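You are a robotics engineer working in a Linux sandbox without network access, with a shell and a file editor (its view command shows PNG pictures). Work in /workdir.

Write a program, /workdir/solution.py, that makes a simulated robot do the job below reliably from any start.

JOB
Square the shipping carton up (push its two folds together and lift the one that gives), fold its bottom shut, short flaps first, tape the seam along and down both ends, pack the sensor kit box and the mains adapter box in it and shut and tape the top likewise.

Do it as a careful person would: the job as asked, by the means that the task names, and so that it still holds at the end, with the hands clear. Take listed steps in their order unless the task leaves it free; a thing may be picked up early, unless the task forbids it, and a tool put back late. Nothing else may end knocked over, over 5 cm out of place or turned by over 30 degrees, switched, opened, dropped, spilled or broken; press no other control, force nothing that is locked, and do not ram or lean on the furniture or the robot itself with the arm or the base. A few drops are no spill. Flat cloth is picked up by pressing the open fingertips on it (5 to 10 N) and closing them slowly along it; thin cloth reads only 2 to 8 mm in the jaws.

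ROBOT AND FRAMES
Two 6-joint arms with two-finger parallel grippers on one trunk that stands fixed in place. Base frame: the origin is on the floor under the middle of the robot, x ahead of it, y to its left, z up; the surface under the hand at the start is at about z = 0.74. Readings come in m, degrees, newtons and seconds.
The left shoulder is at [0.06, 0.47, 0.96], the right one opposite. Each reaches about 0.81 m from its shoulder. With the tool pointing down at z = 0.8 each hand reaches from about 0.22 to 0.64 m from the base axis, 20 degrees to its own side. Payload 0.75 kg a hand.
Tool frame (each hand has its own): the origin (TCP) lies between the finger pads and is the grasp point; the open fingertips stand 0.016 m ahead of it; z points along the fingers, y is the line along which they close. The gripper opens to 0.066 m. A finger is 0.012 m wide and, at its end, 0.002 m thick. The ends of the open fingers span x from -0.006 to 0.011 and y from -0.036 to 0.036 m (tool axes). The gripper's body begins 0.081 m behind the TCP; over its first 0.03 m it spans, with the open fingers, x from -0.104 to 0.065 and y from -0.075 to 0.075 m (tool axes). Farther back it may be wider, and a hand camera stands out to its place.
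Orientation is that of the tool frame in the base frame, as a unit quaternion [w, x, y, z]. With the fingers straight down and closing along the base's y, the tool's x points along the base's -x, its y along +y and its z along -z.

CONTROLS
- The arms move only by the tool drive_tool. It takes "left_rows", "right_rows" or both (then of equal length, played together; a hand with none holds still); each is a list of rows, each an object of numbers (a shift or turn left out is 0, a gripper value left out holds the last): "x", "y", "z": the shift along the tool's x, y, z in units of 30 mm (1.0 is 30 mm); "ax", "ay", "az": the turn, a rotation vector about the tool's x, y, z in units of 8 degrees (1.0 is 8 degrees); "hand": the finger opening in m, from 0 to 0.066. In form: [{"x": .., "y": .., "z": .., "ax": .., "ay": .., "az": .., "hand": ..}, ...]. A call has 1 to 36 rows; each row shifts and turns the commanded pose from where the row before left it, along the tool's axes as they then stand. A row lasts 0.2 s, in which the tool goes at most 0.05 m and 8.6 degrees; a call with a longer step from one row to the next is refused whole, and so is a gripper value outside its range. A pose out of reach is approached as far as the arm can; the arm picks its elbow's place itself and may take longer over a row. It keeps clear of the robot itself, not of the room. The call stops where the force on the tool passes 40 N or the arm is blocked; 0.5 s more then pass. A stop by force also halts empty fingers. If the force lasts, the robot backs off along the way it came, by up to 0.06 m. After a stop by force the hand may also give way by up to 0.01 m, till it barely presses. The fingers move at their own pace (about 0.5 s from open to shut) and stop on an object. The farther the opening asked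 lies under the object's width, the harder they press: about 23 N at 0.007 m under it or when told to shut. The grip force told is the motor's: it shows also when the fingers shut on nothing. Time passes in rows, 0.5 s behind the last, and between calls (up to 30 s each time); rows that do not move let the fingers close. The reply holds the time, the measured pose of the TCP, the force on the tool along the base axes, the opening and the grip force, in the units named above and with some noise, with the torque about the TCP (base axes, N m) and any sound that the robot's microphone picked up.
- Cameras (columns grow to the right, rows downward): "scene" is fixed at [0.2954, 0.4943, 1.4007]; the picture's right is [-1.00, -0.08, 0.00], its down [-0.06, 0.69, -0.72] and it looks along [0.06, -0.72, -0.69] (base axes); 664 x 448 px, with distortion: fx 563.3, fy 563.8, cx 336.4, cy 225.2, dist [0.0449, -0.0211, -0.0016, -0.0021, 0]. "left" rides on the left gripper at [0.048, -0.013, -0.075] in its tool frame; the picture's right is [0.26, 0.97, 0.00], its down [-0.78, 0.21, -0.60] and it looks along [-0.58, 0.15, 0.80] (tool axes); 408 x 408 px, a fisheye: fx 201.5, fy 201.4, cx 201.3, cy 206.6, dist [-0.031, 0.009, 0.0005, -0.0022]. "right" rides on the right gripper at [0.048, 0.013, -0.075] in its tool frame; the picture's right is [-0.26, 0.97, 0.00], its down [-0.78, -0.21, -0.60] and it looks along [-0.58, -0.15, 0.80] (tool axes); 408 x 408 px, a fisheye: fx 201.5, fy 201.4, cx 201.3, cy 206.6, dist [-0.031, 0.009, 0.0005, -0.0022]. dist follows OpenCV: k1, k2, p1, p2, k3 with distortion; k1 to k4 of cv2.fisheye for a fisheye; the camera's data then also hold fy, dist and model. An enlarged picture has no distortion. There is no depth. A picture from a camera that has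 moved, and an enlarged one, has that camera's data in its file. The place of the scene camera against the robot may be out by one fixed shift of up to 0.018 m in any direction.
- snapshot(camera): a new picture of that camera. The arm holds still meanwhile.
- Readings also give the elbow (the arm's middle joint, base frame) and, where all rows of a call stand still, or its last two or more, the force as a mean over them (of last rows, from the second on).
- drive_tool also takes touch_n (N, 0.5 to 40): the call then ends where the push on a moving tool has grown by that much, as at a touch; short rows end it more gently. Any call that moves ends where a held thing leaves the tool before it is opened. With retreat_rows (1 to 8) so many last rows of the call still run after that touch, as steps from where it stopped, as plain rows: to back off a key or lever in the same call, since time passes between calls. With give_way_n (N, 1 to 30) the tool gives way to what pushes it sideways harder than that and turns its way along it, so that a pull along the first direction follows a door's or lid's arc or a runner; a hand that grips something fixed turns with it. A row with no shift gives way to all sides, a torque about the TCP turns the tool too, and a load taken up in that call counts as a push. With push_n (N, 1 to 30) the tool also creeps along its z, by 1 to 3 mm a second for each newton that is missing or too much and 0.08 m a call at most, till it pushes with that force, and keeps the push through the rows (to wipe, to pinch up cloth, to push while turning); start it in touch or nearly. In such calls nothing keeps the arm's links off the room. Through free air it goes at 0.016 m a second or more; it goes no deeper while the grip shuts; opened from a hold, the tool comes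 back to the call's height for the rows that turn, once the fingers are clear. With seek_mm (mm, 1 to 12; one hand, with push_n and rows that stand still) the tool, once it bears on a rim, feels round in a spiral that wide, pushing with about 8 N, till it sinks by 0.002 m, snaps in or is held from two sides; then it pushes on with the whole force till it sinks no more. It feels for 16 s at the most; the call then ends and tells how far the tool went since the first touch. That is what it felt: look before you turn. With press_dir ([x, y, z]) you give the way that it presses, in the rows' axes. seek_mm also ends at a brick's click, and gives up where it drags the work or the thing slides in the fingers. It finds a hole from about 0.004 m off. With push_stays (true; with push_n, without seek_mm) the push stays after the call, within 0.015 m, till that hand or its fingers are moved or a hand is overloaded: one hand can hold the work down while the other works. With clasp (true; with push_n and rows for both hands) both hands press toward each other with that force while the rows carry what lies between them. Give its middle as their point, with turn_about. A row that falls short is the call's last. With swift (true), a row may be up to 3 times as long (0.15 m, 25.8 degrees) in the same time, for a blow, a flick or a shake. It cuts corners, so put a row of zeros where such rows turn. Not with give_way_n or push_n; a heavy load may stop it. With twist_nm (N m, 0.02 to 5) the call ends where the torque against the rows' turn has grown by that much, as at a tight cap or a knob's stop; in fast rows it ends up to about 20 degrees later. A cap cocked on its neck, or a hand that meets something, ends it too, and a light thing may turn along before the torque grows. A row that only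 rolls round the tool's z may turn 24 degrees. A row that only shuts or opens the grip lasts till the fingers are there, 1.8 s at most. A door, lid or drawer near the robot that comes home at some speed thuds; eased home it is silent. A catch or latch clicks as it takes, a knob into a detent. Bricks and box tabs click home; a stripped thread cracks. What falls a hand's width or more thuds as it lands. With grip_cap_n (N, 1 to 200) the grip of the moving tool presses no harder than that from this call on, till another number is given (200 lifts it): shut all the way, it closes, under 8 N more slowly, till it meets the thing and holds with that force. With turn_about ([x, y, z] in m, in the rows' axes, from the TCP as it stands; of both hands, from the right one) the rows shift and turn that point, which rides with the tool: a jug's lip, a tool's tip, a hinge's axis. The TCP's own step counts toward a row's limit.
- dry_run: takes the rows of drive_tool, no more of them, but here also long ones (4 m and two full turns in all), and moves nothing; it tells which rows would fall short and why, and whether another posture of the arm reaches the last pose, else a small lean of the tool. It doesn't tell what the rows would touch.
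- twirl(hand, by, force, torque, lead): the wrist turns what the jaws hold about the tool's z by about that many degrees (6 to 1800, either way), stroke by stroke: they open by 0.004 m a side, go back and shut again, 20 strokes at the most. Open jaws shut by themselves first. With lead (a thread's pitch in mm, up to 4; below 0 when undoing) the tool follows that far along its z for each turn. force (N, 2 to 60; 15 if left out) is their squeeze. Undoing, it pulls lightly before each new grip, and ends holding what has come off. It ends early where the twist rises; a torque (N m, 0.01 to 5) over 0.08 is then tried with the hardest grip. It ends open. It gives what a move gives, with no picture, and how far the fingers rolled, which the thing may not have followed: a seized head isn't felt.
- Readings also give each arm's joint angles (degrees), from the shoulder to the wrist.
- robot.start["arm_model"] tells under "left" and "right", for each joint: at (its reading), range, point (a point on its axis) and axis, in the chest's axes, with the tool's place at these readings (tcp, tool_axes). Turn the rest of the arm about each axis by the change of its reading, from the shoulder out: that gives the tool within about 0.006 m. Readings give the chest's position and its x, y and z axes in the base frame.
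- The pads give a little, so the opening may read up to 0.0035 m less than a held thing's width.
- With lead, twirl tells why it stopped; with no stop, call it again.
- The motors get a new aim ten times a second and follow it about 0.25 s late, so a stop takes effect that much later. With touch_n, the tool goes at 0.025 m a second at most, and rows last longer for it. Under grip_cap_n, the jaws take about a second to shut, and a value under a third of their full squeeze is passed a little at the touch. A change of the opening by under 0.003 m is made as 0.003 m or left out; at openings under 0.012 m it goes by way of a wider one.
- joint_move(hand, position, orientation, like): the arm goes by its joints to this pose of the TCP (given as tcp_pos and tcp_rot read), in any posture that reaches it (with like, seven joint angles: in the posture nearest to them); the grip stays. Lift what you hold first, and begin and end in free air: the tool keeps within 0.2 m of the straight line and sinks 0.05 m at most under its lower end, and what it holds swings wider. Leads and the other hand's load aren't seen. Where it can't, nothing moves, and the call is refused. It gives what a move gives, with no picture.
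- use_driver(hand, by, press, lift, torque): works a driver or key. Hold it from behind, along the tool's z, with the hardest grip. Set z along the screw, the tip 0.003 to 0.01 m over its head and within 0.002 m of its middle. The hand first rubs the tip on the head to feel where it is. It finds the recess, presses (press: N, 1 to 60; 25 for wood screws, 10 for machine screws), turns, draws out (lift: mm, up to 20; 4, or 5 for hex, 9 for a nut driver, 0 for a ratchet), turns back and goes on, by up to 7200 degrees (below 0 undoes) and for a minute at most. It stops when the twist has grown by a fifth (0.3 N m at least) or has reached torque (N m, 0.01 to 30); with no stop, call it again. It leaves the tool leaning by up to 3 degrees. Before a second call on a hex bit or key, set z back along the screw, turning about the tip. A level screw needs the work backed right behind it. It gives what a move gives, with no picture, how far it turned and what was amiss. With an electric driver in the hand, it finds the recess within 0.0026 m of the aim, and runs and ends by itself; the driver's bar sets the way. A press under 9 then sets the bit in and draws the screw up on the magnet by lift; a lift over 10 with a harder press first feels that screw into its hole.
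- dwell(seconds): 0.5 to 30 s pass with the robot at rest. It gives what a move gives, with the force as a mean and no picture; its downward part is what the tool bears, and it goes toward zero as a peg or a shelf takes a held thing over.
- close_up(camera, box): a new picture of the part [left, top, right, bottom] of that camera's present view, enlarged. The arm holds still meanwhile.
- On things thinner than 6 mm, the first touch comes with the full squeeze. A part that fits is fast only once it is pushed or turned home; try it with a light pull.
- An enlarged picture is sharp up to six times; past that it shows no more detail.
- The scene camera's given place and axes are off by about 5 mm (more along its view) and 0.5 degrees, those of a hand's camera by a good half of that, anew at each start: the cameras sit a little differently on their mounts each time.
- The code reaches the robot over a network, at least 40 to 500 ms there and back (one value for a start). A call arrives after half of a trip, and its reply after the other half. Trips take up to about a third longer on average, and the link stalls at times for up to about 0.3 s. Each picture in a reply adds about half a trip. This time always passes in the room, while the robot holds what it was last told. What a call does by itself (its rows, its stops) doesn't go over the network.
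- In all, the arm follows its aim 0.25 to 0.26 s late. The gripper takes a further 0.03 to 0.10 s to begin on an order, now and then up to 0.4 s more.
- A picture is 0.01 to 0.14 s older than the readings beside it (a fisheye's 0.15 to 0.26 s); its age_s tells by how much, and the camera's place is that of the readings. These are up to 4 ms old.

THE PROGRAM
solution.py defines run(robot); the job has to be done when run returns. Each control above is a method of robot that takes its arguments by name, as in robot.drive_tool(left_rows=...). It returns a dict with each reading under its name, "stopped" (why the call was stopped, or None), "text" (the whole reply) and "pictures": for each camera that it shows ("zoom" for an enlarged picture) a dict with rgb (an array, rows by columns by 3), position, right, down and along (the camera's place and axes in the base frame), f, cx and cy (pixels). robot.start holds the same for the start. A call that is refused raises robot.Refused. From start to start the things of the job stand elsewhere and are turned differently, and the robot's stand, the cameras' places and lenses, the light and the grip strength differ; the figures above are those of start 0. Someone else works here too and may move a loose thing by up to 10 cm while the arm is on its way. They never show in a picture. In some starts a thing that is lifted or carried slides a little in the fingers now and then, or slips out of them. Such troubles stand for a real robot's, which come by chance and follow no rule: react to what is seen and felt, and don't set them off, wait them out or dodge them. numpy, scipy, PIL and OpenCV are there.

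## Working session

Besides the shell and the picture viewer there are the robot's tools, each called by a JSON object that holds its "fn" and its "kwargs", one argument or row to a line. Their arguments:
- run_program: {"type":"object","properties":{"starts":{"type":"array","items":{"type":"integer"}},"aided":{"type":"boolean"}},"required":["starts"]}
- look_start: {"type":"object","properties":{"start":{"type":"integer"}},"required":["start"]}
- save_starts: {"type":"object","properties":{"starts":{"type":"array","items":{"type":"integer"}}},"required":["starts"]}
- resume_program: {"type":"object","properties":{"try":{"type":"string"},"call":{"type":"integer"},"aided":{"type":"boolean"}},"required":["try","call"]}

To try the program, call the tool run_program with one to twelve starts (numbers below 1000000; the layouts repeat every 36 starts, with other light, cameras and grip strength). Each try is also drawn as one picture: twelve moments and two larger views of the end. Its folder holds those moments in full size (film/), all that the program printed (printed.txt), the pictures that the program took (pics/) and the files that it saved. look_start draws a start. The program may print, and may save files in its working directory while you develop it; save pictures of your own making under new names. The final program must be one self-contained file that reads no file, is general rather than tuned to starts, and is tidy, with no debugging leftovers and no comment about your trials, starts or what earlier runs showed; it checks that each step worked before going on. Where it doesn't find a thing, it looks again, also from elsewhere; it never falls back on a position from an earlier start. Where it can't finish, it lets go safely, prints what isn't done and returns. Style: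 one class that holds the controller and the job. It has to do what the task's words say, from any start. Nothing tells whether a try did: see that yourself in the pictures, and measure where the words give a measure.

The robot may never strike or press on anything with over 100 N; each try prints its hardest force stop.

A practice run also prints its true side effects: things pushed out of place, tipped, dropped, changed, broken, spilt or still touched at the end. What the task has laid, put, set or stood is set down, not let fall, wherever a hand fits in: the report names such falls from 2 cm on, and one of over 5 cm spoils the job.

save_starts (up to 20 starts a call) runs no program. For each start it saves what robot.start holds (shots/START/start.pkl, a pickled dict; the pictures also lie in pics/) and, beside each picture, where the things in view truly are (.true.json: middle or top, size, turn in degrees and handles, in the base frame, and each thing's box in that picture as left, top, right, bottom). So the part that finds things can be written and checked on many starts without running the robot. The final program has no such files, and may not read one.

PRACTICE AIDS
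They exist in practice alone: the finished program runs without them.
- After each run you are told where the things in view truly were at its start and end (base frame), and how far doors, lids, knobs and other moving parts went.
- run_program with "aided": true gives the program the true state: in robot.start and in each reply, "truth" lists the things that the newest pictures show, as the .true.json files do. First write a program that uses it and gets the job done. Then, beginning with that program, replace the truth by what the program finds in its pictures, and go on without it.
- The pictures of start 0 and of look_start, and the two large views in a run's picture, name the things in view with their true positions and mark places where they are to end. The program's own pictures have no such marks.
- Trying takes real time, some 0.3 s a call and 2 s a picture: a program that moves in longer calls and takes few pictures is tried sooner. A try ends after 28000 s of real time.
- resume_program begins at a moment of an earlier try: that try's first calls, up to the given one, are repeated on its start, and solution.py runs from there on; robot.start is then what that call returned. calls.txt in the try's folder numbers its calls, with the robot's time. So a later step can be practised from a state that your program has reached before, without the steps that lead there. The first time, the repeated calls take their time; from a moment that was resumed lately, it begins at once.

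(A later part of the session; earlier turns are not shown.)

View /workdir/tmp/m.png

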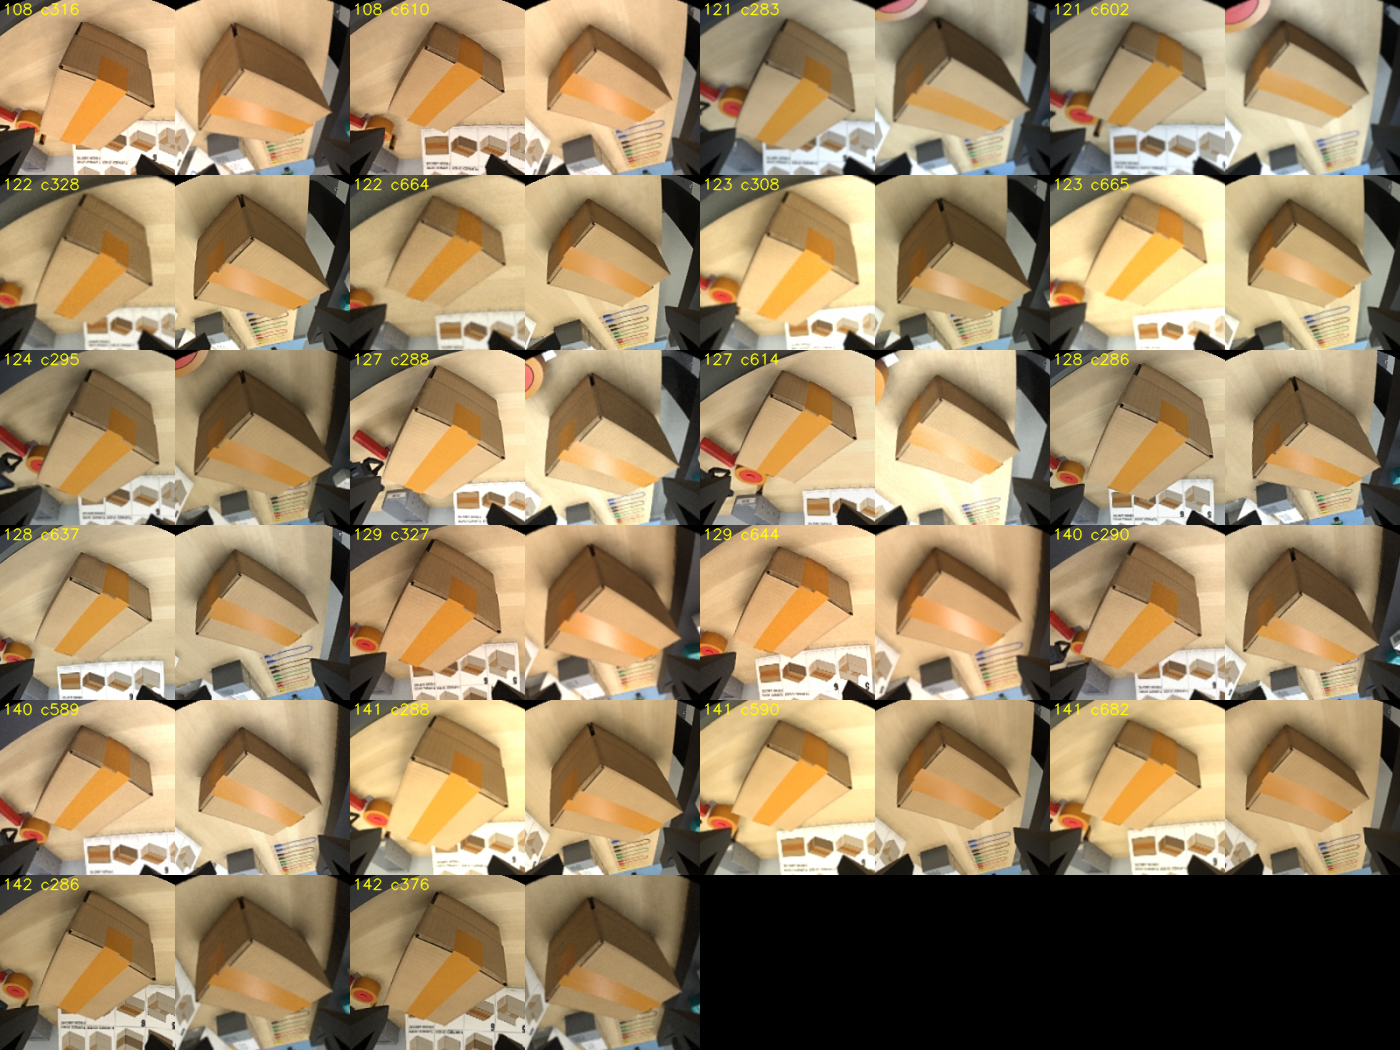

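```bash
cd /workdir && wc -l src/*.py && cat src/e_job.py
```

```text
   170 src/a_geom.py
   260 src/b_see.py
   354 src/c_arm.py
   191 src/d_sight.py
   635 src/e_job.py
   374 src/f_tape.py
  1984 total
class Job(Sight):
    def __init__(self, robot):
        super().__init__(robot)
        self.stance, self.flaps, self.shear = "flat", dict.fromkeys(FLAPS, 0.0), 0.0
        self.place = self.carton = self.gun_in_hand = self.gun_seen = None
        self.last_seen, self.views, self.packed = [], [], set()
        self.pitches = cycle((58, 54, 61))
        self.gun_home, self.steer, self.firmness = None, 0.0, 1.0
        self.strip_laid, self.torn, self.rips = False, False, 0

    def station(self):
        """How far ahead the carton is worked on: clear of the table's edge and of what stands at the back left."""
        fronts = [centre[0] - half[0] for name, (centre, half, _) in self.solids.items() if "clutter" in name and 0.05 < centre[1] < 0.4]
        return max(min([0.5, *fronts]) - 0.11, self.edge + 0.11)

    def left_limit(self):
        """How far to the left the table is free: leads lie in front of what stands at the back left."""
        return min([0.3, *(centre[1] - half[1] for name, (centre, half, _) in self.solids.items()
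                           if "clutter" in name and 0.05 < centre[1] < 0.4 and centre[0] - half[0] < self.edge + 0.4)])

    def middle(self):
        return vec(self.station(), 0, 90)

    # ---- the two boxes

    def grips_on(self, name):
        centre, yaw = self.things[name]
        tools = [(aim(yaw + back, pitch, roll), 1 + pitch / 45 - roll / 900) for back in (0, 180) for pitch in (90, 76, 62, 48)
                 for roll in (0, 180)]
        return [(h, [(centre + Z * up - R[:, 2] * off, R) for up, off in ((0.012, 0.08), (0.012, 0), (0.07, 0))], merit)
                for h in HANDS for R, merit in tools]

    def come_to(self, name, choice, width=0.066, within=0.02):
        """Take a hand to the start of the way that `choice()` gives for a thing, until the thing is seen to have stayed.

        Gives the hand, and the way moved to where the thing now shows."""
        for _ in range(4):
            before, yaw = self.things[name]
            chosen = choice()
            self.stand_by(*(h for h in HANDS if chosen[0] not in (h, None)))
            (hand, way), = self.approach(chosen, grip=width).items()
            if self.recheck(name, [self.look(hand)]) < within:
                self.note("pick " + name)
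                centre, now = self.things[name]
                swing = turn(2, wrap(now - yaw, 180))
                return hand, [(centre + swing @ (p - before), swing @ R) for p, R in way]
        raise Trouble(f"the {name} doesn't stay put")

    def pick(self, name, grips):
        """Lift a box by the best of the grips that `grips(name)` offers; gives the hand."""
        hand, way = self.come_to(name, lambda: self.choose(grips(name), [name], 0.066))
        self.go(0.015, **{hand: blend(way[0], way[1], 0.6)})
        self.settle(hand)
        self.go(0.01, **{hand: way[1]})
        self.grip(**{hand: 0.03})
        if not 0.037 < self.opening(hand) < 0.059:
            self.release(hand)
            raise Trouble(f"the grip on the {name} missed")
        (p, R), (centre, yaw) = self.pose(hand), self.things[name]
        self.hold(hand, name, R.T @ (centre - p) * (1, 0, 1), way[1][1].T @ turn(2, yaw), BOX_BALLS)
        del self.solids[name]
        self.go(0.012, **{hand: way[2]})
        return hand

    def hold(self, hand, name, offset, axes, balls):
        """Note what a hand holds, and where its middle and its axes lie in the tool's frame."""
        self.held[hand] = dict(name=name, offset=offset, axes=axes, width=self.opening(hand),
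                               balls=np.c_[offset + balls[:, :3] @ axes.T, balls[:, 3]])

    def drawing_choice(self, name):
        """A way for a fingertip to draw a box by its lid towards the middle, or the gun by its roll towards its place."""
        centre, yaw = self.things[name]
        if name == GUN:
            tops = [(centre + turn(2, yaw) @ LIES[self.lie][0] @ ROLL + Z * 0.029, 1)]
            pull = 0.1 * unit((self.gun_home[0] + 0.05 * X - tops[0][0]) * (1, 1, 0))
        else:
            pull = 0.08 * unit(vec(self.station(), 0.05, centre[2]) - centre)
            ahead = heading(yaw) * np.sign(heading(yaw) @ pull) * BOXES[name][0]
            tops = [(centre + Z * 0.02 + ahead * lead, 1 - lead) for lead in (0.15, 0.36)]
        options = []
        for h, (point, merit), swing, pitch, roll in product(HANDS, tops, (0, -25, 25, -50, 50), (55, 45, 70, 39, 85), (90, -90, 0)):
            R = aim(bearing(point - self.shoulder[h]) + swing, pitch, roll)
            moves = (Z * 0.04 - 0.04 * R[:, 2], Z * 0.025, 0 * Z, pull, pull + Z * 0.04, pull + Z * 0.05 - 0.05 * R[:, 2])
            options.append((h, [tips_at(point + move, R) for move in moves], merit - 0.2 * (pitch < 40)))
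        return self.choose(options, [name, "handle"], 0)

    def draw_nearer(self, name):
        """Draw a thing that can't be gripped where it lies into the open."""
        hand, way = self.come_to(name, partial(self.drawing_choice, name))
        centre, yaw = self.things[name]
        self.grip(**{hand: 0})
        self.go(0.012, **{hand: way[1]})
        self.go(0.008, push={hand: -Z * (9 if name == GUN else 5)}, **{hand: way[2]})
        self.go(0.008, **{hand: way[3]})
        self.go(0.012, push={hand: np.zeros(3)}, **{hand: way[4]})
        self.note_place(name, (*(centre + way[3][0] - way[2][0])[:2], yaw))
        self.go(0.02, {hand: 0.066}, **{hand: way[5]})
        self.recheck(name, [self.look(hand)])

    def put_on_deck(self, hand):
        name, offset, axes = (self.held[hand][key] for key in ("name", "offset", "axes"))
        spots = [vec(0.1, y, DECK + 0.02) for y in (0.085, -0.045, 0.215)]
        spots = [spot for spot in spots if all(np.linalg.norm(spot - self.things[other][0]) > 0.12 for other in BOXES if other != name)]
        options = [(hand, [(spot + Z * up - R @ offset, R) for up in (0.06, 0.003, 0.07)], 0.7 ** k)
                   for k, spot in enumerate(spots) for yaw in range(0, 360, 30) for R in [turn(2, yaw) @ axes.T]]
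        way = self.approach(self.choose(options, ["load"]))[hand]
        self.go(0.008, **{hand: way[1]})
        self.release(hand)
        p, R = way[1]
        self.note_place(name, (*(p + R @ offset)[:2], bearing(R @ axes[:, 0])), DECK)
        self.go(0.015, **{hand: way[2]})
        self.stand_by(hand)

    def clear_table(self):
        """Set both boxes aside, the easier one first."""
        for name in sorted(BOXES, key=lambda name: -max(self.choose(self.grips_on(name), [name], 0.066)[3], self.drawing_choice(name)[3] / 10)):
            self.park(name)
            self.mark('parkA')

    def park(self, name):
        """Set a box aside on the robot's deck, which clears the table and brings it within the left hand's reach."""
        if self.things[name][0][2] > DECK and self.choose(self.deck_grips(name), [name], 0.066)[0]:
            return
        for _ in range(3):
            if self.choose(self.grips_on(name), [name], 0.066)[3] > 3:
                break
            self.draw_nearer(name)
        self.put_on_deck(self.pick(name, self.grips_on))

    # ---- opening the carton

    def see_pack(self):
        centre = self.things[PACK][0]
        attitudes = [(yaw, pitch) for pitch in (70, 58) for yaw in (55, 30, 80)]
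        return self.recheck(PACK, [self.watch("right", centre, attitudes, 0.24)])

    def touch_down(self, ways):
        """Press the fingertips down at their ways' second poses; gives the ways, moved to the height at which they bear."""
        self.go(0.012, **{h: (way[1][0] + Z * 0.012, way[1][1]) for h, way in ways.items()})
        self.go(0.002, push={h: -4 * Z for h in ways}, **{h: (way[1][0] - Z * 0.002, way[1][1]) for h, way in ways.items()})
        return {h: [(p + Z * (self.pose(h)[0][2] - way[1][0][2] + 0.0012), R) for p, R in way] for h, way in ways.items()}

    def sliding_options(self, hand, goal, swing, reaches):
        """Ways for a fingertip amid a wall of the flat carton, on its hand's side, to slide the carton to a goal and turn it."""
        (centre, yaw), options = self.things[PACK], []
        side = heading(yaw) * SIDE[hand] * np.copysign(1, heading(yaw + swing / 2)[1])
        for reach, pitch, roll in product(reaches, (75, 62, 52), (90, -90)):
            points = [centre + (goal - centre) * share + turn(2, swing * share) @ side * reach + Z * 0.004 for share in np.linspace(0, 1, 4)]
            R = aim(bearing(points[2] - self.shoulder[hand]), pitch, roll)
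            if points[0][0] > self.edge + 0.02:
                options.append((hand, [tips_at(p, R) for p in (points[0] + Z * 0.045, *points, points[-1] + Z * 0.05)], 1 - abs(reach - 0.12)))
        return options

    def opening_room(self, centre, yaw, pitch):
        return min(10, least(self.opening_choices(centre, yaw, pitch)))

    def line_up_pack(self, pitch):
        """Slide the flat carton under the fingertips to where it can be opened, its folds to the left and right."""
        limit = max(self.left_limit() - 0.212, -0.105)
        goals = [(vec(max(self.station() - nearer, self.edge + 0.115), min(y, limit), TABLE + 0.007), square)
                 for nearer, square, y in product((0, 0.025, 0.05), (-90, -97), (-0.06, -0.045, -0.03))]
        goal, square = max(goals, key=lambda goal: min(self.opening_room(goal[0] + off, goal[1], pitch)
                                                       for off in (-0.015 * Y, 0.015 * Y, 0.01 * X)))
        if 'DRAW' in globals(): print('   goal', goal, square)
        for _ in range(7):
            self.see_pack()
            self.note("pack")
            centre, yaw = self.things[PACK]
            move, swing = goal - centre, np.clip(wrap(square - yaw), -40, 40)
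            if np.linalg.norm(move) < 0.03 and centre[1] < limit + 0.016 and abs(swing) < 9 and self.opening_room(centre, yaw, pitch) > 1:
                return
            end = goal
            choices = [self.choose(self.sliding_options(h, end, swing, (0.12, 0.145, 0.08)), [PACK, "table"], 0) for h in HANDS]
            if not all(choice[0] for choice in choices):
                end, swing = centre + move * min(1, 0.12 / np.linalg.norm(move)), 0
                choices = [self.choose([way for h in HANDS for way in self.sliding_options(h, end, 0, (0, 0.08))], [PACK, "table"], 0)]
            ways = self.touch_down(self.approach(*choices, grip=0))
            self.go(0.01, push={h: 2 * unit(way[-2][0] - way[1][0] + 1e-6) - 3.5 * Z for h, way in ways.items()},
                    **{h: way[1:-1] for h, way in ways.items()})
            self.note("slid")
            self.go(0.012, push={h: np.zeros(3) for h in ways}, **{h: ways[h][-1] for h in ways})
            self.note_place(PACK, (*end[:2], yaw + swing))
            self.stand_by("left")
        raise Trouble("the flat carton doesn't slide into place")

    def opening_choices(self, centre, yaw, pitch):
        """Ways for the left hand to stop its fold, and for the right one to lift the other about the crease under it."""
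        u, base = heading(yaw), vec(*centre[:2], TABLE)
        stops = [(-0.197, 0.06), (-0.197, 0.001), (-0.172, 0.001), (-0.22, 0.008), (-0.27, 0.04)]
        heel = (0.194, 0.011 * heading(pitch)[0], 0)
        lifts = [(0.194, 0.06, 0), heel, heel, *((*((0.04, 0.002) + 0.154 * heading(a)[:2]), a) for a, _ in OPENING), (0.035, 0.195, 100)]
        left = [("left", [tips_at(base + u * s + Z * up, aim(yaw, 46.5, roll)) for s, up in stops], 1) for roll in (90, -90)]
        right = [("right", [tips_at(base + u * s + Z * up, aim(yaw + 180, np.interp(angle, (12, 55, 110), (pitch, *later))))
                            for s, up, angle in lifts], merit) for later, merit in (((78, 88), 1), ((74, 78), 0.6))]
        return self.choose(left, [PACK, "table"], 0), self.choose(right, [PACK, "table"], 0.03)

    def lift_fold(self, pitch):
        """Push the folds together and lift the right one, which gives, until the walls stand past the square.

        With its heel on the table, a finger at this pitch meets the fold on its crease, where the least force does."""
        centre, yaw = self.things[PACK]
        u, free = heading(yaw), {h: np.zeros(3) for h in HANDS}
        left, right = self.opening_choices(centre, yaw, pitch)
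        lift, stop = self.touch_down({**self.approach(right, grip=0.03), **self.approach(left, grip=0)}).values()
        self.go(push=free, left=stop[1], right=lift[1])
        self.settle(*HANDS, within=0.001)
        self.go(0.003, push={"left": 3.5 * u - 2 * Z}, left=[stop[1], *stop[1:3]])
        self.go(push={"left": 4 * u - 2 * Z, "right": -4 * u}, left=[stop[2]] * 6, right=lift[2])
        spans = []
        for k, (angle, force) in enumerate(OPENING):
            along, up, _ = force * heading(angle)
            poses = {"left": stop[2]} if k < 8 else {}
            self.go(0.008, push={"left": max(along, 1) * u - min(2.5 + k, 3) * Z, "right": -along * u - up * Z}, right=lift[k + 3], **poses)
            apart = self.tips("right") - self.tips("left")
            spans.append(np.linalg.norm(apart))
            self.note(f"pop {angle} {spans[-1]:.3f} {np.hypot(apart @ u - 2 * (LONG + SKIN), apart[2]):.3f}")
            slipped = k < 8 and np.hypot(apart @ u - 2 * (LONG + SKIN), apart[2]) < 0.125
            if slipped or (k == 4 and spans[4] > spans[1] - 0.01):
                self.go(0.01, push={"left": 3 * u - Z, "right": -3 * u}, left=stop[2], right=lift[3])
                self.go(0.01, push=free, left=stop[1::-1], right=[blend(lift[1], lift[0], 0.2), lift[0]])
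                raise Trouble("the flat carton doesn't open")
            if k == 5:
                del self.solids[PACK]
                self.place_carton("lying", *(centre - u * 0.03)[:2], yaw + 180, 20)
            if k == 7:
                self.go(0.015, push={"left": free["left"]}, left=stop[-2:])
        self.go(0.02, push=free, right=lift[-1])

    def square_up(self):
        if self.stance == "flat":
            pitch = next(self.pitches)
            self.line_up_pack(pitch)
            self.mark('lined')
            self.lift_fold(pitch)
        try:
            self.see_carton(spread=0.012, shear=12)
            require(self.shear < 50, "the carton has fallen flat again")
        except Trouble:
            self.stance, self.last_seen = "flat", []
            del self.solids["carton"]
            self.find(PACK)
            raise

    # ---- the opened carton

    def spot(self, along=0.0, across=0.0, up=0.0):
        """A point of the carton: along its seam to the left, across it to the near side, and up from its middle."""
        return self.carton[0] + self.carton[1] @ vec(along, across, up)

    def place_carton(self, stance, x, y, yaw, shear=0.0, **flaps):
        self.stance, self.place, self.shear = stance, vec(x, y, yaw), shear
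< truncated lines 260-376 >
...nts(view, points)[..., 2] @ (1, -0.5, -0.5) * in_sight(view, points[:, 0]) > 0.12

    def is_bottom_up(self):
        """Upside down and shut or upright and open, the carton has the same outline; its tape tells which it is."""
        before = self.carton_state()
        self.place_carton("inverted", *self.place, **dict.fromkeys(FLAPS, 90.0))
        if np.any([self.shows_tape(view, SEAM) for view in self.views], 0).mean() < 0.6:
            self.place_carton("upright", *self.place, **dict(zip(FLAPS, before[1][4:] * (before[0] == "upright"))))
        self.last_seen = [self.carton_state()]
        return self.stance == "inverted"

    def turn_over(self):
        if self.is_bottom_up():
            places = [self.middle() + (-nearer, left, 0) for nearer, left in ((0, 0), (0, 0.025), (0.02, 0.025), (0.02, 0.05))]
            place = max(places, key=lambda place: min(least(self.turning_choices(place - (0, 0.012, 0), place)), 8))
            self.carry(place, 0.015)
            self.clasp(self.turning_choices(self.place, place), 0.05, 6)
            self.place_carton("upright", *place, **dict.fromkeys(FLAPS, 0.0))
            self.last_seen = []
            self.see_carton(spread=0.012)
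        require(not self.is_bottom_up(), "the carton is still upside down")

    def carry_choices(self, start, end, lift):
        """Ways to move the carton between two fingertips. These grip the card when they meet it squarely or at a wide slant."""
        stages = [(0, 0.03, 0.04), (0, 0, 0.03), (0, 0, 0)] + [(share, lift, 0) for share in np.linspace(0, 1, 4)]
        stages += [(1, 0.001, 0), (1, 0.001, 0.03), (1, 0.04, 0.05)]
        frames = [(*carton_frame(self.stance, *(start + (end - start) * share)), up, off) for share, up, off in stages]
        attitudes = list(product((0, 25, -25, 50, -50), (90, -90)))
        return [self.on_carton(h, [[tips_at(p + C @ (SIDE[h] * (LONG + SKIN + off), 0, 0.015 + up),
                                            C @ turn(0, cant) @ aim(90 + 90 * SIDE[h], 51, roll)) for p, C, up, off in frames]
                                   for cant, roll in attitudes], 0, [1 - abs(cant) / 200 for cant, _ in attitudes])
                for h in HANDS]

    def off_by(self, place):
        return np.linalg.norm((self.place - place) * (1, 1, 0.003))

    def carry(self, end, within=0.012):
        """Move the carton to a place (x, y, yaw); once it is packed, it slides. A hold that fails isn't taken again."""
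        for _ in range(3):
            if self.off_by(end) < within:
                return
            choices = self.carry_choices(self.place, vec(*end), 0.015 * (self.stance == "inverted"))
            self.clasp(choices, 0, 4.5)
            self.place_carton(self.stance, *end)
            self.see_carton()
            if self.off_by(end) > 0.028:
                for hand, way, bend, _ in choices:
                    self.bumps[hand].append(self.inverse(hand, way[-3], bend))
        require(self.off_by(end) < max(within, 0.028), "the carton doesn't go to its place")

    # ---- flaps

    def on_flap(self, name, angle, radius, off=0.0):
        """A point off the outer face of an upper flap that is folded in by `angle`, and the way to push it in."""
        hinge, axes = flap_frame(name, angle)
        return self.spot(*(hinge + axes @ (0, radius, SKIN + off))), -self.carton[1] @ axes[:, 2]

    def crease_choice(self, hand):
        """A way to fold a short flap right down with one finger and pinch it against its wall, so that it stays."""
        t, w = self.carton[1].T[:2]
        out = t * SIDE[hand]
        stages = [(0, 0.035, 22)] + [(a, 0.002, lean) for a, lean in zip(SHORT_FOLD, (22, 20, 16, 12, 8, 8))]
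        ways = []
        for pitch in (72, 64):
            way = []
            for angle, off, lean in stages:
                R = rotation(np.cross(Z, out) * np.radians(lean)) @ aim(bearing(-w), pitch)
                finger = R[:, 1] * np.sign(R[:, 1] @ out) * 0.034
                way.append(tips_at(self.on_flap(hand, angle, 0.045, off)[0] - w * 0.035 + finger, R))
            pinch = tips_at(self.spot(SIDE[hand] * (LONG - 0.002), -0.035, LOW_HINGE - 0.024), R)
            ways.append(way + [pinch, (pinch[0] + Z * 0.07 + out * 0.015, R), (pinch[0] + Z * 0.13 + out * 0.06, R)])
        return self.from_above(hand, ways, 0.066, [1, 0.8])

    def reach_flaps(self, **flaps):
        """Bring hands to flaps, each given as its name and its (angle, radius, distance off) stages; gives their ways.

        Closed fingertips come from their own side; two open ones on the near flap keep the carton from turning."""
        t, w = self.carton[1].T[:2]
        ways = {}
        for hand, (name, stages) in flaps.items():
            points = np.array([self.on_flap(name, *stage)[0] for stage in stages])
            outside, yaw, width = np.sign(stages[0][2]), bearing(-SIDE[hand] * t), 0
            if name in HANDS:
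                points, attitudes = points - 0.035 * w, product(yaw + vec(0, 12, -12), (42, 34), (90, -90))
            elif name == "near" and outside > 0:
                points, attitudes, width = points + 0.014 * t, product([bearing(-w)], (30, 38)), 0.066
            else:
                attitudes = product(yaw + vec(12, 0, -15), (62, 55, 46)) if outside > 0 else product(yaw - vec(9, 5), (60, 57))
            options = [[tips_at(p, aim(*attitude)) for p in points] for attitude in attitudes]
            choice = self.from_above(hand, options, width, [0.95 ** k for k in range(len(options))])
            ways.update(self.descend(choice, grip=width))
        return ways

    def back(self, hand, wall):
        """Put a hand against a wall, so that the carton can't slide away from the other; gives the way off."""
        off = 0.007 if wall == "far" else 0.001
        clear, backing = self.reach_flaps(**{hand: (wall, [(0, -0.014, 0.035), (0, -0.014, off)])})[hand]
        self.go(0.008, **{hand: backing})
        return {hand: [clear, (clear[0] + Z * 0.05, clear[1])]}

    def fold(self, ways, names, angles, force):
        """Go on through the hands' ways, pushing flaps through a row of angles; a hand without a flap pushes back."""
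        push = {h: np.array([force * min(k, 1) * self.on_flap(names[h], min(angle, 90), 0)[1] for k, angle in enumerate(angles)])
                for h in names}
        self.go(0.01, **{h: ways[h][1] for h in ways})
        self.note("fold 0")
        ways = {h: ways[h][1:len(angles) + 1] for h in ways}
        for h, mate in zip(HANDS, HANDS[::-1]):
            if h not in names:
                share = 0.5 if self.push[h].any() else 1
                ways[h], push[h] = ways.get(h, [self.goal(h)] * len(angles)), self.push[h] - push[mate] * (share, share, 0)
        self.go(0.009, push=push, **ways)
        self.note("fold end")

    def crease(self, *hands):
        """Fold short flaps right down, and keep them pinched against their walls; gives the ways off."""
        ways = {}
        for h in hands:
            ways.update(self.descend(self.crease_choice(h), grip=0.066))
        self.fold(ways, {h: h for h in hands}, SHORT_FOLD, 3.5)
        self.go(0.01, push={h: np.zeros(3) for h in hands}, **{h: ways[h][-3] for h in hands})
        self.note("short down")
        down = [h for h in hands if self.pose(h)[0][2] - self.goal(h)[0][2] < 0.015]
        if down:
            self.grip(**dict.fromkeys(down, 0.004))
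        self.note("pinched")
        self.place_carton(self.stance, *self.place, **{h: 98 if h in down else 30 for h in hands})
        self.last_seen = []
        off = {h: ways[h][-2:] for h in hands}
        if len(down) < len(hands):
            self.unpinch(off)
            raise Trouble("a short flap didn't go down")
        return off

    def unpinch(self, ways):
        self.grip(**dict.fromkeys(ways, 0.066))
        self.go(0.02, **ways)

    def fold_flap(self, hand, name, last=90):
        """Fold a flap down and stay on it, pressing the carton to the table; gives the way off."""
        radius = 0.042 if name in HANDS else 0.046 if name == "near" and self.flaps[name] > 32 else 0.057
        lead = 0.01 * (name == "near")
        angles = np.linspace(np.clip(self.flaps[name] - 15, -12, 20), last, 6)
        stages = [(angles[0], 0.04 - 0.001 * min(self.flaps[name], 0)), (angles[0], 0.004)]
        stages += [(a, 0.004 - lead * heading(a)[0]) for a in angles[1:]] + [(65, 0.005), (40, 0.015), (25, 0.05)]
        ways = self.reach_flaps(**{hand: (name, [(angle, radius, off) for angle, off in stages])})
        self.fold(ways, {hand: name}, angles, 3.5 + 100 * lead)
        self.go(push={hand: -8 * Z}, **{hand: [self.goal(hand)] * 2})
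        self.place_carton(self.stance, *self.place, **{name: last})
        self.note("long down")
        return {hand: ways[hand][-3:]}

    def crease_backed(self, hand):
        """Crease one short flap while the other hand backs the other end; gives the way off."""
        mate = HANDS[hand == "left"]
        backing, off = self.back(mate, mate), self.crease(hand)
        self.go(0.015, push={mate: np.zeros(3)}, **backing)
        return off

    def let_up(self, ways, hand, name):
        """Leave a long flap, which springs back halfway, and check that the hand had it right down."""
        tips = self.tips(hand)
        self.go(0.012, push={h: np.zeros(3) for h in ways}, **ways)
        self.place_carton(self.stance, *self.place, **{n: 50 for n in ("near", "far") if self.flaps[n] > 80})
        self.last_seen = []
        self.see_carton()
        _, across, up = (tips - self.carton[0]) @ self.carton[1]
        if 'DRAW' in globals(): print('   let up', name, round(1000 * (WIDE - across * FLAPS[name][1])), round(1000 * (up - HIGH_HINGE)))
        inward = WIDE - across * FLAPS[name][1]
        down = inward < FLAP + 0.015 and np.degrees(np.arctan2(inward, max(up - HIGH_HINGE - 0.006, 0.008))) > 62
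        self.place_carton(self.stance, *self.place, **{name: 50 if down else 15})
        self.last_seen = []
        require(down, f"the {name} flap didn't go down")

    def folded(self, *names):
        return all(self.flaps[name] > (68 if name in HANDS else 39) for name in names)

    def shut_bottom(self):
        """The empty carton slides easily, so one hand always works against the other."""
        if standing := [h for h in HANDS if not self.folded(h)]:
            self.carry(self.middle(), 0.025)
            self.unpinch(self.crease(*HANDS) if len(standing) == 2 else self.crease_backed(*standing))
            self.see_carton()
            self.mark('short')
        require(self.folded(*HANDS), "a short flap stands out")
        self.fold_long_flaps()

    def fold_long_flaps(self):
        for hand, name, mate, wall in (("right", "far", "left", "near"), ("left", "near", "right", "far")):
            if not self.folded(name):
                self.carry(self.middle(), 0.025)
                self.let_up({**self.back(mate, wall), **self.fold_flap(hand, name)}, hand, name)

    def shut_top(self):
        """Over the boxes the right flap can't be creased, so it is held until the near flap keeps it in."""
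        if self.flaps["near"] < 32:
            if max(self.flaps["near"], self.flaps["far"]) > 10:
                self.splay_long_flaps()
            self.carry(self.middle(), 0.025)
            off = self.crease_backed("left")
            self.fold_flap("right", "right", 116)
            self.unpinch(off)
            off = self.fold_flap("left", "near")
            self.shift(0.012, right=0.04 * Z - 0.06 * self.carton[1][:, 0])
            self.place_carton(self.stance, *self.place, right=90)
            self.let_up(off, "left", "near")
            self.mark('near')
        if not self.folded("near", "far"):
            self.carry(self.middle(), 0.04)
            self.let_up({**self.fold_flap("left", "near"), **self.fold_flap("right", "far")}, "right", "far")

    def splay(self, hand, name, mate, other):
        """Bend a long flap outwards, while the other hand bears low on the other flap."""
        angles, rest = (0, -25, -50, -72), self.flaps[other]
        backing = [(rest, 0.052, -0.025), *((rest - give, 0.04, -0.006) for give in (0, 20, 28, 26))]
        bending = [(max(self.flaps[name], 0), 0.052, -0.025), *((angle, 0.055, -0.007) for angle in angles), (-20, 0.052, -0.03)]
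        ways = self.reach_flaps(**{mate: (other, backing)})
        self.go(0.01, **{mate: ways[mate][1]})
        ways.update(self.reach_flaps(**{hand: (name, bending)}))
        self.fold(ways, {hand: name}, angles, -3.7)
        self.go(0.012, push={h: np.zeros(3) for h in HANDS}, **{hand: ways[hand][-1], mate: ways[mate][1]})
        self.shift(0.02, **{h: Z * 0.065 + SIDE[h] * 0.02 * self.carton[1][:, 0] for h in HANDS})
        self.place_carton(self.stance, *self.place, **{name: -30})
        self.see_carton()

    def splay_long_flaps(self):
        """Make room for a hand in the carton."""
        for roles in [("right", "far", "left", "near"), ("left", "near", "right", "far")] * 2:
            if self.flaps[roles[1]] > (-22 if roles[1] == "far" else -15):
                self.carry(self.middle(), 0.04)
                self.splay(*roles)
        require(self.flaps["near"] < -9 and self.flaps["far"] < -15, "the long flaps don't stay open")

    # ---- packing

    def deck_grips(self, name):
        centre, yaw = self.things[name]
        return [("left", [(centre + Z * up, aim(yaw + back, 83)) for up in (0.09, 0.021, 0.08)], 1) for back in (0, 180)]

    def is_packed(self, name):
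        centre, C = self.carton
        return np.all(abs((self.things[name][0] - centre) @ C)[:2] < (LONG, WIDE))

    def pack(self, name):
        """Take a box from the deck and set it down in the carton, across the seam."""
        if not self.is_packed(name):
            self.park(name)
            self.splay_long_flaps()
            self.carry(self.middle(), 0.025)
            self.pick(name, self.deck_grips)
            self.confirm_carton("right")
            w, way = self.carton[1][:, 1], []
            for along, height, lean in SET_DOWN[name]:
                R = rotation(w * np.radians(lean)) @ aim(bearing(-w), 83)
                way.append((vec(*self.spot(along)[:2], TABLE + height) - R @ self.held["left"]["offset"], R))
            self.approach(self.choose([("left", way, 1)], ["load", "carton", *FLAPS], 0.066))
            for pose in way[1:]:
                self.go(0.008, left=pose)
                self.note("lower " + name)
                require(self.pose("left")[0][2] - pose[0][2] < 0.02, f"the {name} doesn't go down into the carton")
            self.release("left")
            self.note_place(name, (*self.spot(along)[:2], bearing(w)))
            self.go(0.01, left=way[-2::-1])
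            self.recheck(name, [self.look("left")], 0.36)
            self.see_carton()
            require(self.is_packed(name), f"the {name} isn't in the carton")
        del self.solids[name]
        self.packed.add(name)
```

```bash
cd /workdir && cat src/f_tape.py
```

```text
class Tape(Job):
    # ---- the tape gun

    def gun_choice(self, centre, yaw):
        G = turn(2, yaw)
        options = [("right", [(centre + G @ GRASP + Z * up, turn(2, skew) @ G @ GUN_TOOL) for up in (0.06, 0, 0.06)],
                    0.9 ** abs(skew)) for skew in (0, 3, -3, 6, -6, 9, -9)]
        return self.choose(options, [GUN, "handle", "table", "load"], 0.06, bends=(1,))

    def hold_gun(self, offset, axes):
        self.gun_in_hand = self.gun_seen = offset, axes
        self.hold("right", GUN, offset, axes, GUN_BALLS)
        self.working_point["right"] = offset + axes @ ROLLER

    def see_gun_in_hand(self):
        """Measure where the gun's origin and its axes lie in the tool's frame; tells whether it showed well."""
        view, (p, R) = dict(self.look("right"), slopes=np.zeros((6, 12))), self.pose("right")
        scatter = block_diag(np.diag([0.007, 0.001, 0.006, 1.5, 6, 2]) ** 2, self.doubt)

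        def held(v):
            spin = axes @ rotation(np.radians(v[3:6]))
            return offset + axes @ (v[:3] + GRASP) - spin @ GRASP, spin

        best = 0.6
        for droop, (offset, axes) in product((0, 8, -8, 16), (self.gun_seen, self.gun_in_hand)):
            values, _, quality = self.fit([view], lambda v: gun_shape(p + R @ held(v)[0], R @ held(v)[1]),
                                          vec(0, 0, 0, 0, droop, 0), scatter, (45, 22, 10, 4))
            if 'DRAW' in globals() and (quality > best or not droop and best == 0.6): self._hand = values[:6] * (1000, 1000, 1000, 1, 1, 1), quality
            if quality > best:
                best, self.gun_seen = quality, held(values)
            if best > 0.7:
                break
        return best > 0.6

    def close_on_handle(self, way):
        self.go(0.015, right=blend(way[0], way[1], 0.6))
        self.settle("right")
        self.go(0.01, right=way[1])
        self.settle("right")
        self.grip(right=0)
        if abs(self.opening("right") - 0.0215) > 0.004:
            self.release("right", 0.06)
            raise Trouble("the grip on the tape gun missed")
        del self.solids[GUN], self.solids["handle"]

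    def handle_error(self):
        """How far the handle shows from its noted place when the gun's height and tilt are left free."""
        centre, yaw = self.things[GUN]

        def lying(v):
            return centre + v[:3], turn(2, yaw) @ rotation(np.radians(v[3:]))

        values, quality = self.locate([self.look("right")], lambda v: gun_shape(*lying(v)), np.zeros(6), (0.01, 0.01, 0.008, 2, 2, 3))
        origin, G = lying(values)
        if 'DRAW' in globals(): print('   handle', ((origin + (G - turn(2, yaw)) @ GRASP - centre) * 1000).round(), round(quality, 2))
        return (origin - centre + (G - turn(2, yaw)) @ GRASP) * (quality > 0.65)

    def take_gun(self):
        self.come_to(GUN, lambda: self.gun_choice(*self.things[GUN]), 0.06)
        hand, way = self.gun_choice(*self.things[GUN])[:2]
        self.gun_home = self.gun_home or self.things[GUN]
        require(hand and self.lie == "face up", "the tape gun can't be gripped as it lies")
        error = self.handle_error()
        self.close_on_handle([(p + error, R) for p, R in way])
        self.hold_gun(-GUN_TOOL.T @ GRASP, GUN_TOOL.T)
        self.go(0.015, right=way[2])

    def return_gun(self):
        """Lay the gun back. Its head droops in the fingers, and is turned level again as it meets the table."""
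        centre, yaw = self.gun_home
        way = self.approach(self.gun_choice(centre, yaw))["right"]
        self.note("gun over")
        self.go(0.008, right=way[1], push={"right": -2 * Z})
        self.release("right", 0.06)
        self.lie = "face up"
        self.note_place(GUN, (*centre[:2], yaw))
        self.go(0.015, right=way[2], push={"right": np.zeros(3)})
        if self.recheck(GUN, [self.look("right")]) < 0.03 and self.lie == "face up":
            self.gun_home = None

    def lay_gun_flat(self):
        """Tip a gun that stands on its edge onto its side with a fingertip, face up if there is room."""
        centre, yaw = self.things[GUN]
        G = turn(2, yaw) @ LIES[self.lie][0]
        top = vec(*(centre + G @ ROLL)[:2], TABLE + 0.095)
        options = [("right", [tips_at(top + side * G[:, 2] * off + Z * up, aim(bearing(top - self.shoulder["right"]), pitch))
                              for off, up in ((0.055, 0.05), (0.055, 0), (-0.035, 0), (-0.035, 0.06))], merit)
                   for (side, merit), pitch in product(((1, 1), (-1, 0.3)), (80, 60, 45))]
        way = self.approach(self.choose(options, [GUN, "handle"], 0), grip=0)["right"]
        self.go(0.008, right=way[1:])

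    def hanging_choice(self):
        centre, yaw = self.things[GUN]
        end, options = centre + heading(yaw) * TAIL[0], []
        for back, pitch, inward in product((0, 180), (90, 72, 55), (0, 0.08, 0.16)):
            R, upright = aim(yaw + back, pitch), aim(yaw + back, 90)
            move = unit((self.shoulder["right"] + 0.3 * X - end) * (1, 1, 0)) * inward
            way = [(end - 0.07 * R[:, 2], R), (end, R), (end + move / 3 + 0.2 * Z, R), (end + move + 0.29 * Z, upright)]
            options.append(("right", way, pitch / 90 - inward))
        return self.choose(options, [GUN, "handle", "table"], 0.06)

    def hang_gun(self):
        """Lift the gun by the end of its handle, so that it swings down between the fingers."""
        for _ in range(2):
            G = turn(2, self.things[GUN][1]) @ LIES[self.lie][0]
            way = self.approach(self.hanging_choice(), grip=0.06)["right"]
            if self.recheck(GUN, [self.look("right")]) < 0.006:
                break
        self.close_on_handle(way)
        side = np.sign(G[:, 1] @ way[1][1][:, 1])
        axes = np.column_stack([Z, side * Y, -side * X])
        self.hold_gun(-axes @ TAIL, axes)
        self.go(0.012, right=way[2:])

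    def lay_hanging_gun(self):
        """Set the hanging gun's nose on the table near its place, and lower its handle so that it lies face up."""
        (centre, yaw), options = self.gun_home, []
        for nearer, turned in product((0.02, 0.06, 0.1), (0, 12, -12)):
            G = turn(2, yaw + turned)
            nose = centre + G @ (NOSE - nearer * X)
            R = G @ turn(1, 90) @ self.gun_in_hand[1].T
            way = [(nose + G @ turn(1, angle) @ (TAIL - NOSE) + Z * up, R)
                   for angle, up in ((85, 0.025), (85, 0), (70, 0), (52, 0), (34, 0), (16, 0), (0, 0), (0, 0.08))]
            options.append(("right", way, 1 - nearer - abs(turned) / 200))
        way = self.approach(self.choose(options, ["load", "table"], 0.06))["right"]
        self.note("gun hangs")
        self.go(0.01, right=way[1:-1], push={"right": -2 * Z})
        self.release("right", 0.06)
        self.go(0.015, right=way[-1], push={"right": np.zeros(3)})

    def put_gun_back(self):
        """Lay the gun back in its place, from the hand or from wherever it has fallen."""
        for _ in range(10):
            if not self.gun_home:
                return
            if "right" in self.held:
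                hanging = self.gun_in_hand[1][2, 0] > 0.99
                self.lay_hanging_gun() if hanging else self.return_gun()
                continue
            self.find(GUN, self.overview("right"))
            self.note("gun found")
            if not self.lie.startswith("face"):
                self.lay_gun_flat()
            elif self.lie == "face up" and self.gun_choice(*self.things[GUN])[3] > 3:
                self.take_gun()
            elif self.hanging_choice()[3] > 1:
                self.hang_gun()
            else:
                self.draw_nearer(GUN)
        require(not self.gun_home, "the tape gun isn't back in its place")

    # ---- taping

    def roller_at(self, along, up, lean):
        """The right hand's pose with the roller's axle at a place over the seam and the handle leaning ahead."""
        t, w = self.carton[1].T[:2]
        offset, axes = self.gun_in_hand
        tool = rotation(w * np.radians(lean)) @ np.column_stack([-Z, -t, w]) @ axes.T
        return self.spot(along, self.steer, up) - tool @ (offset + axes @ ROLLER), tool

    def holding_choice(self):
        """A way for the left hand to press both long flaps down, then to move aside and hold the carton by its rim."""
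        yaw = self.place[2] + 180
        ways = [[tips_at(self.spot(along, across, HIGH_HINGE + SKIN + up), aim(yaw + swing, pitch))
                 for along, across, up, swing, pitch in ((0.01, 0, 0.08, 0, first), (0.01, 0, 0.04, 0, first), (0.01, 0, 0, 0, first),
                                                         (0.01, 0, 0.03, 0, first), (0.07, -0.03, 0.048, 0, first),
                                                         (0.055, -0.052, 0.033, -48, 45), (0.055, -0.052, 0, -48, 45),
                                                         (0.055, -0.06, 0.05, -48, 45))] for first in (50, 57, 44)]
        return self.on_carton("left", ways, 0.066, [1, 0.9, 0.8])

    def taping_choice(self):
        way = [self.roller_at(*stage[:3]) for stage in TAPE_START + TAPE_UP + TAPE_ON + TAPE_OFF + TAPE_DOWN + TAPE_CLEAR]
        return self.choose([("right", way, 1)], ["carton", *FLAPS, GUN, "handle"], 0.02, bends=(1,))

    def taping_room(self):
        """How freely both arms could tape the carton where it stands, with the gun drooping in the fingers."""
        sagged = GUN_TOOL.T @ turn(1, 10)
        self.hold_gun(-sagged @ GRASP, sagged)
        choices = self.taping_choice(), self.holding_choice()
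        self.let_go("right")
        return least(choices)

    def taping_place(self):
        """The place and turn of the carton at which both arms can best tape it."""
        start, best = self.place.copy(), (0, None)
        for yaw, y, x in product((127, 122, 132), (-0.155, -0.135, -0.175), self.station() + vec(0, 0.025, -0.025)):
            self.place_carton(self.stance, x, y, yaw)
            score = min(self.taping_room(), 6)
            if score > best[0]:
                score = min(score, least(self.carry_choices(start, self.place, 0.01)))
                if 'DRAW' in globals(): print('   station', self.place, round(score, 1))
                best = max(best, (score, (x, y, yaw)), key=lambda option: option[0])
            if best[0] >= 6:
                break
        self.place_carton(self.stance, *start)
        if best[1] is None:
            raise Trouble("no room to tape the carton")
        return best[1]

    def roll(self, stages):
        """Take the roller through its stages. While the tape hangs on the carton, only a lost gun ends this."""
        t, bend = self.carton[1][:, 0], np.sign(self.target["right"][4])
        for along, up, lean, ahead, upward in stages:
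            for change in (0, -2, 2, -4, 4, -7, 7):
                try:
                    self.go(0.006, left=self.goal("left"), right=self.roller_at(along, up, lean + change),
                            push={"left": self.push["left"] * Z - 0.6 * ahead * t, "right": ahead * t + upward * Z})
                    break
                except Trouble:
                    require(not self.has_lost("right"), "the tape gun has slipped out")
                    if self.inverse("right", self.roller_at(along, up, lean + change), bend) is not None:
                        break
            self.note(f"roll {along} {up} {lean} {change}")

    def roller_place(self):
        """Where the roller last showed: along the seam, beside it, and above the carton's middle."""
        (offset, axes), (p, R) = self.gun_seen, self.pose("right")
        return (p + R @ (offset + axes @ ROLLER) - self.carton[0]) @ self.carton[1]

    def follow_seam(self, stages):
        """Roll through stages, and steer the roller back to the seam after each; gives its place on the carton."""
        for stage in stages:
            before = self.roller_place()[2]
            self.heard = ""
            self.roll([stage])
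            seen = self.see_gun_in_hand()
            along, aside, up = self.roller_place()
            self.steer = np.clip(self.steer - 0.6 * aside * seen, -0.016, 0.016)
            self.note(f"steer {along * 1000:.0f} {aside * 1000:.0f} {up * 1000:.0f} > {self.steer * 1000:.0f} |")
            self.rips += self.heard.count("rip")
            self.torn |= "snap" in self.heard and min(before, up) > 0.005
            if along < stage[0] - 0.045:
                self.roll([(along, 0.1, stage[2] / 2, 0, 0), TAPE_CLEAR[-1]])
                raise Trouble("the roller is stuck")
        return along, aside, up

    def tape_wall(self, stages):
        """Roll along an end wall; ease off and do it again while the roll stays silent or the roller ends beside the seam."""
        steer, (first, height, tilt, _, _) = self.steer, stages[0]
        for again in range(3):
            if again:
                self.steer = steer
                self.follow_seam([(1.1 * first, height, tilt, 0, 0)])
            before = self.rips
            _, aside, _ = self.follow_seam([(along, up, lean, ahead * self.firmness, upward) for along, up, lean, ahead, upward in stages])
            if self.rips > before and abs(aside) < 0.01:
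                break
            self.firmness = np.clip(self.firmness + (0.2 if abs(aside) < 0.01 else -0.15), 0.7, 1.5)

    def lay_strip(self):
        """Lay one strip up the right end, along the seam and down the left end."""
        for _ in range(3):
            self.approach(self.taping_choice(), exactly=False)
            if self.see_gun_in_hand():
                break
            self.shift(right=0.05 * Z)
        else:
            raise Trouble("can't make out the tape gun in the hand")
        self.note("steer 0 0")
        self.hold_gun(*self.gun_seen)
        self.confirm_carton("left")
        hold = self.approach(self.holding_choice(), grip=0.066)["left"]
        self.go(0.01, left=hold[1])
        self.go(0.008, left=hold[2], push={"left": -10 * Z})
        self.place_carton(self.stance, *self.place, near=90, far=90)
        self.note("held")
        self.roll(TAPE_START[:1])
        self.settle("right")
        self.follow_seam(TAPE_START[1:])
        self.torn = False
        self.tape_wall(TAPE_UP)
        self.follow_seam(TAPE_ON)
        self.go(0.015, left=hold[3], push={"left": np.zeros(3)})
        self.go(0.015, {"left": 0}, left=hold[4:6])
        self.go(0.008, left=hold[6], push={"left": -11 * Z})
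        self.mark('mid')
        top = self.follow_seam(TAPE_OFF)[2]
        for stage in TAPE_EDGE:
            if self.follow_seam([stage])[2] < top - 0.009:
                break
        self.tape_wall(TAPE_DOWN)
        self.mark('laid')

    def cut(self):
        """Lean the gun back onto its blade and draw it away; the roll is heard if the tape still hangs on."""
        for more in (0, 3, 6):
            self.roll([(along, up, lean - more, *push) for along, up, lean, *push in TAPE_CUT])
            self.heard = ""
            self.roll(TAPE_CLEAR[:1])
            if "rip" not in self.heard.rpartition("snap")[2]:
                break
        self.roll(TAPE_CLEAR[1:])
        self.shift(0.015, left=Z * 0.05)

    def is_taped(self):
        """Whether the tape lies on both long flaps all along the seam, and down both ends."""
        seam = np.any([self.shows_tape(view, SEAM) for view in self.views], 0)
        ends = [self.shows_tape(view, [(SIDE[view["hand"]] * (LONG + SKIN), 0, up) for up in (0.038, 0.026)]) for view in self.views]
        if 'DRAW' in globals(): print('   tape', seam * 1, np.array(ends).ravel() * 1)
        return min(self.flaps["near"], self.flaps["far"]) > 68 and seam.all() and np.all(ends)

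    def tape(self):
        if not self.strip_laid:
            self.steer = 0.0
            self.shut_top() if self.stance == "upright" else self.fold_long_flaps()
            place = self.taping_place()
            self.carry(place, 0.022)
            if self.taping_room() < 3:
                self.carry(place)
            require(self.folded("near", "far"), "a long flap has opened")
            self.mark('carried')
            self.take_gun()
            self.lay_strip()
            self.cut()
            self.strip_laid = True
        self.put_gun_back()
        self.see_carton()
        self.strip_laid = False
        if self.torn or not self.is_taped():
            self.firmness = min(self.firmness + 0.15, 1.5)
            raise Trouble("the tape broke on the way" if self.torn else "the tape doesn't lie right")

    # ---- the job

    def recover(self):
        """After a mishap, get both hands free and empty, and see how things stand."""
        lost = [(h, thing["name"]) for h, thing in self.held.items() if self.has_lost(h)]
        for hand, name in lost:
            self.release(hand)
        self.back_off()
        for hand in [h for h, thing in self.held.items() if thing["name"] in BOXES]:
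            self.put_on_deck(hand)
        self.put_gun_back()
        if self.stance in ("inverted", "upright"):
            self.see_carton()
        for name in self.things.keys() & BOXES.keys() - self.solids.keys() - self.packed:
            self.find(name)

    def succeeds(self, what, step):
        for attempt in range(ATTEMPTS):
            try:
                if attempt:
                    self.recover()
                step()
                return True
            except (Trouble, self.robot.Refused) as trouble:
                print(f"Could not {what}: {trouble}.")
                self.note("trouble")
        with suppress(Trouble, self.robot.Refused):
            self.recover()
        return False

    def steps(self):
        return [("look over the table", self.survey),
                ("set the two boxes aside", self.clear_table),
                ("square the carton up", self.square_up),
                ("stand it on its top", self.stand_up),
                ("fold its bottom shut", self.shut_bottom),
                ("tape its bottom", self.tape),
                ("turn it over", self.turn_over),
                (f"pack the {ADAPTER}", partial(self.pack, ADAPTER)),
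                (f"pack the {KIT}", partial(self.pack, KIT)),
                ("fold its top shut", self.shut_top),
                ("tape its top", self.tape)]

    def work(self):
        steps = self.steps()
        while steps and self.succeeds(*steps[0]):
            self.mark(steps[0][0])
            del steps[0]
        for hand in HANDS:
            with suppress(Trouble, self.robot.Refused):
                self.stand_by(hand)
        print("Not done: " + "; ".join(what for what, _ in steps) + "." if steps else "The carton is packed and taped.")
```

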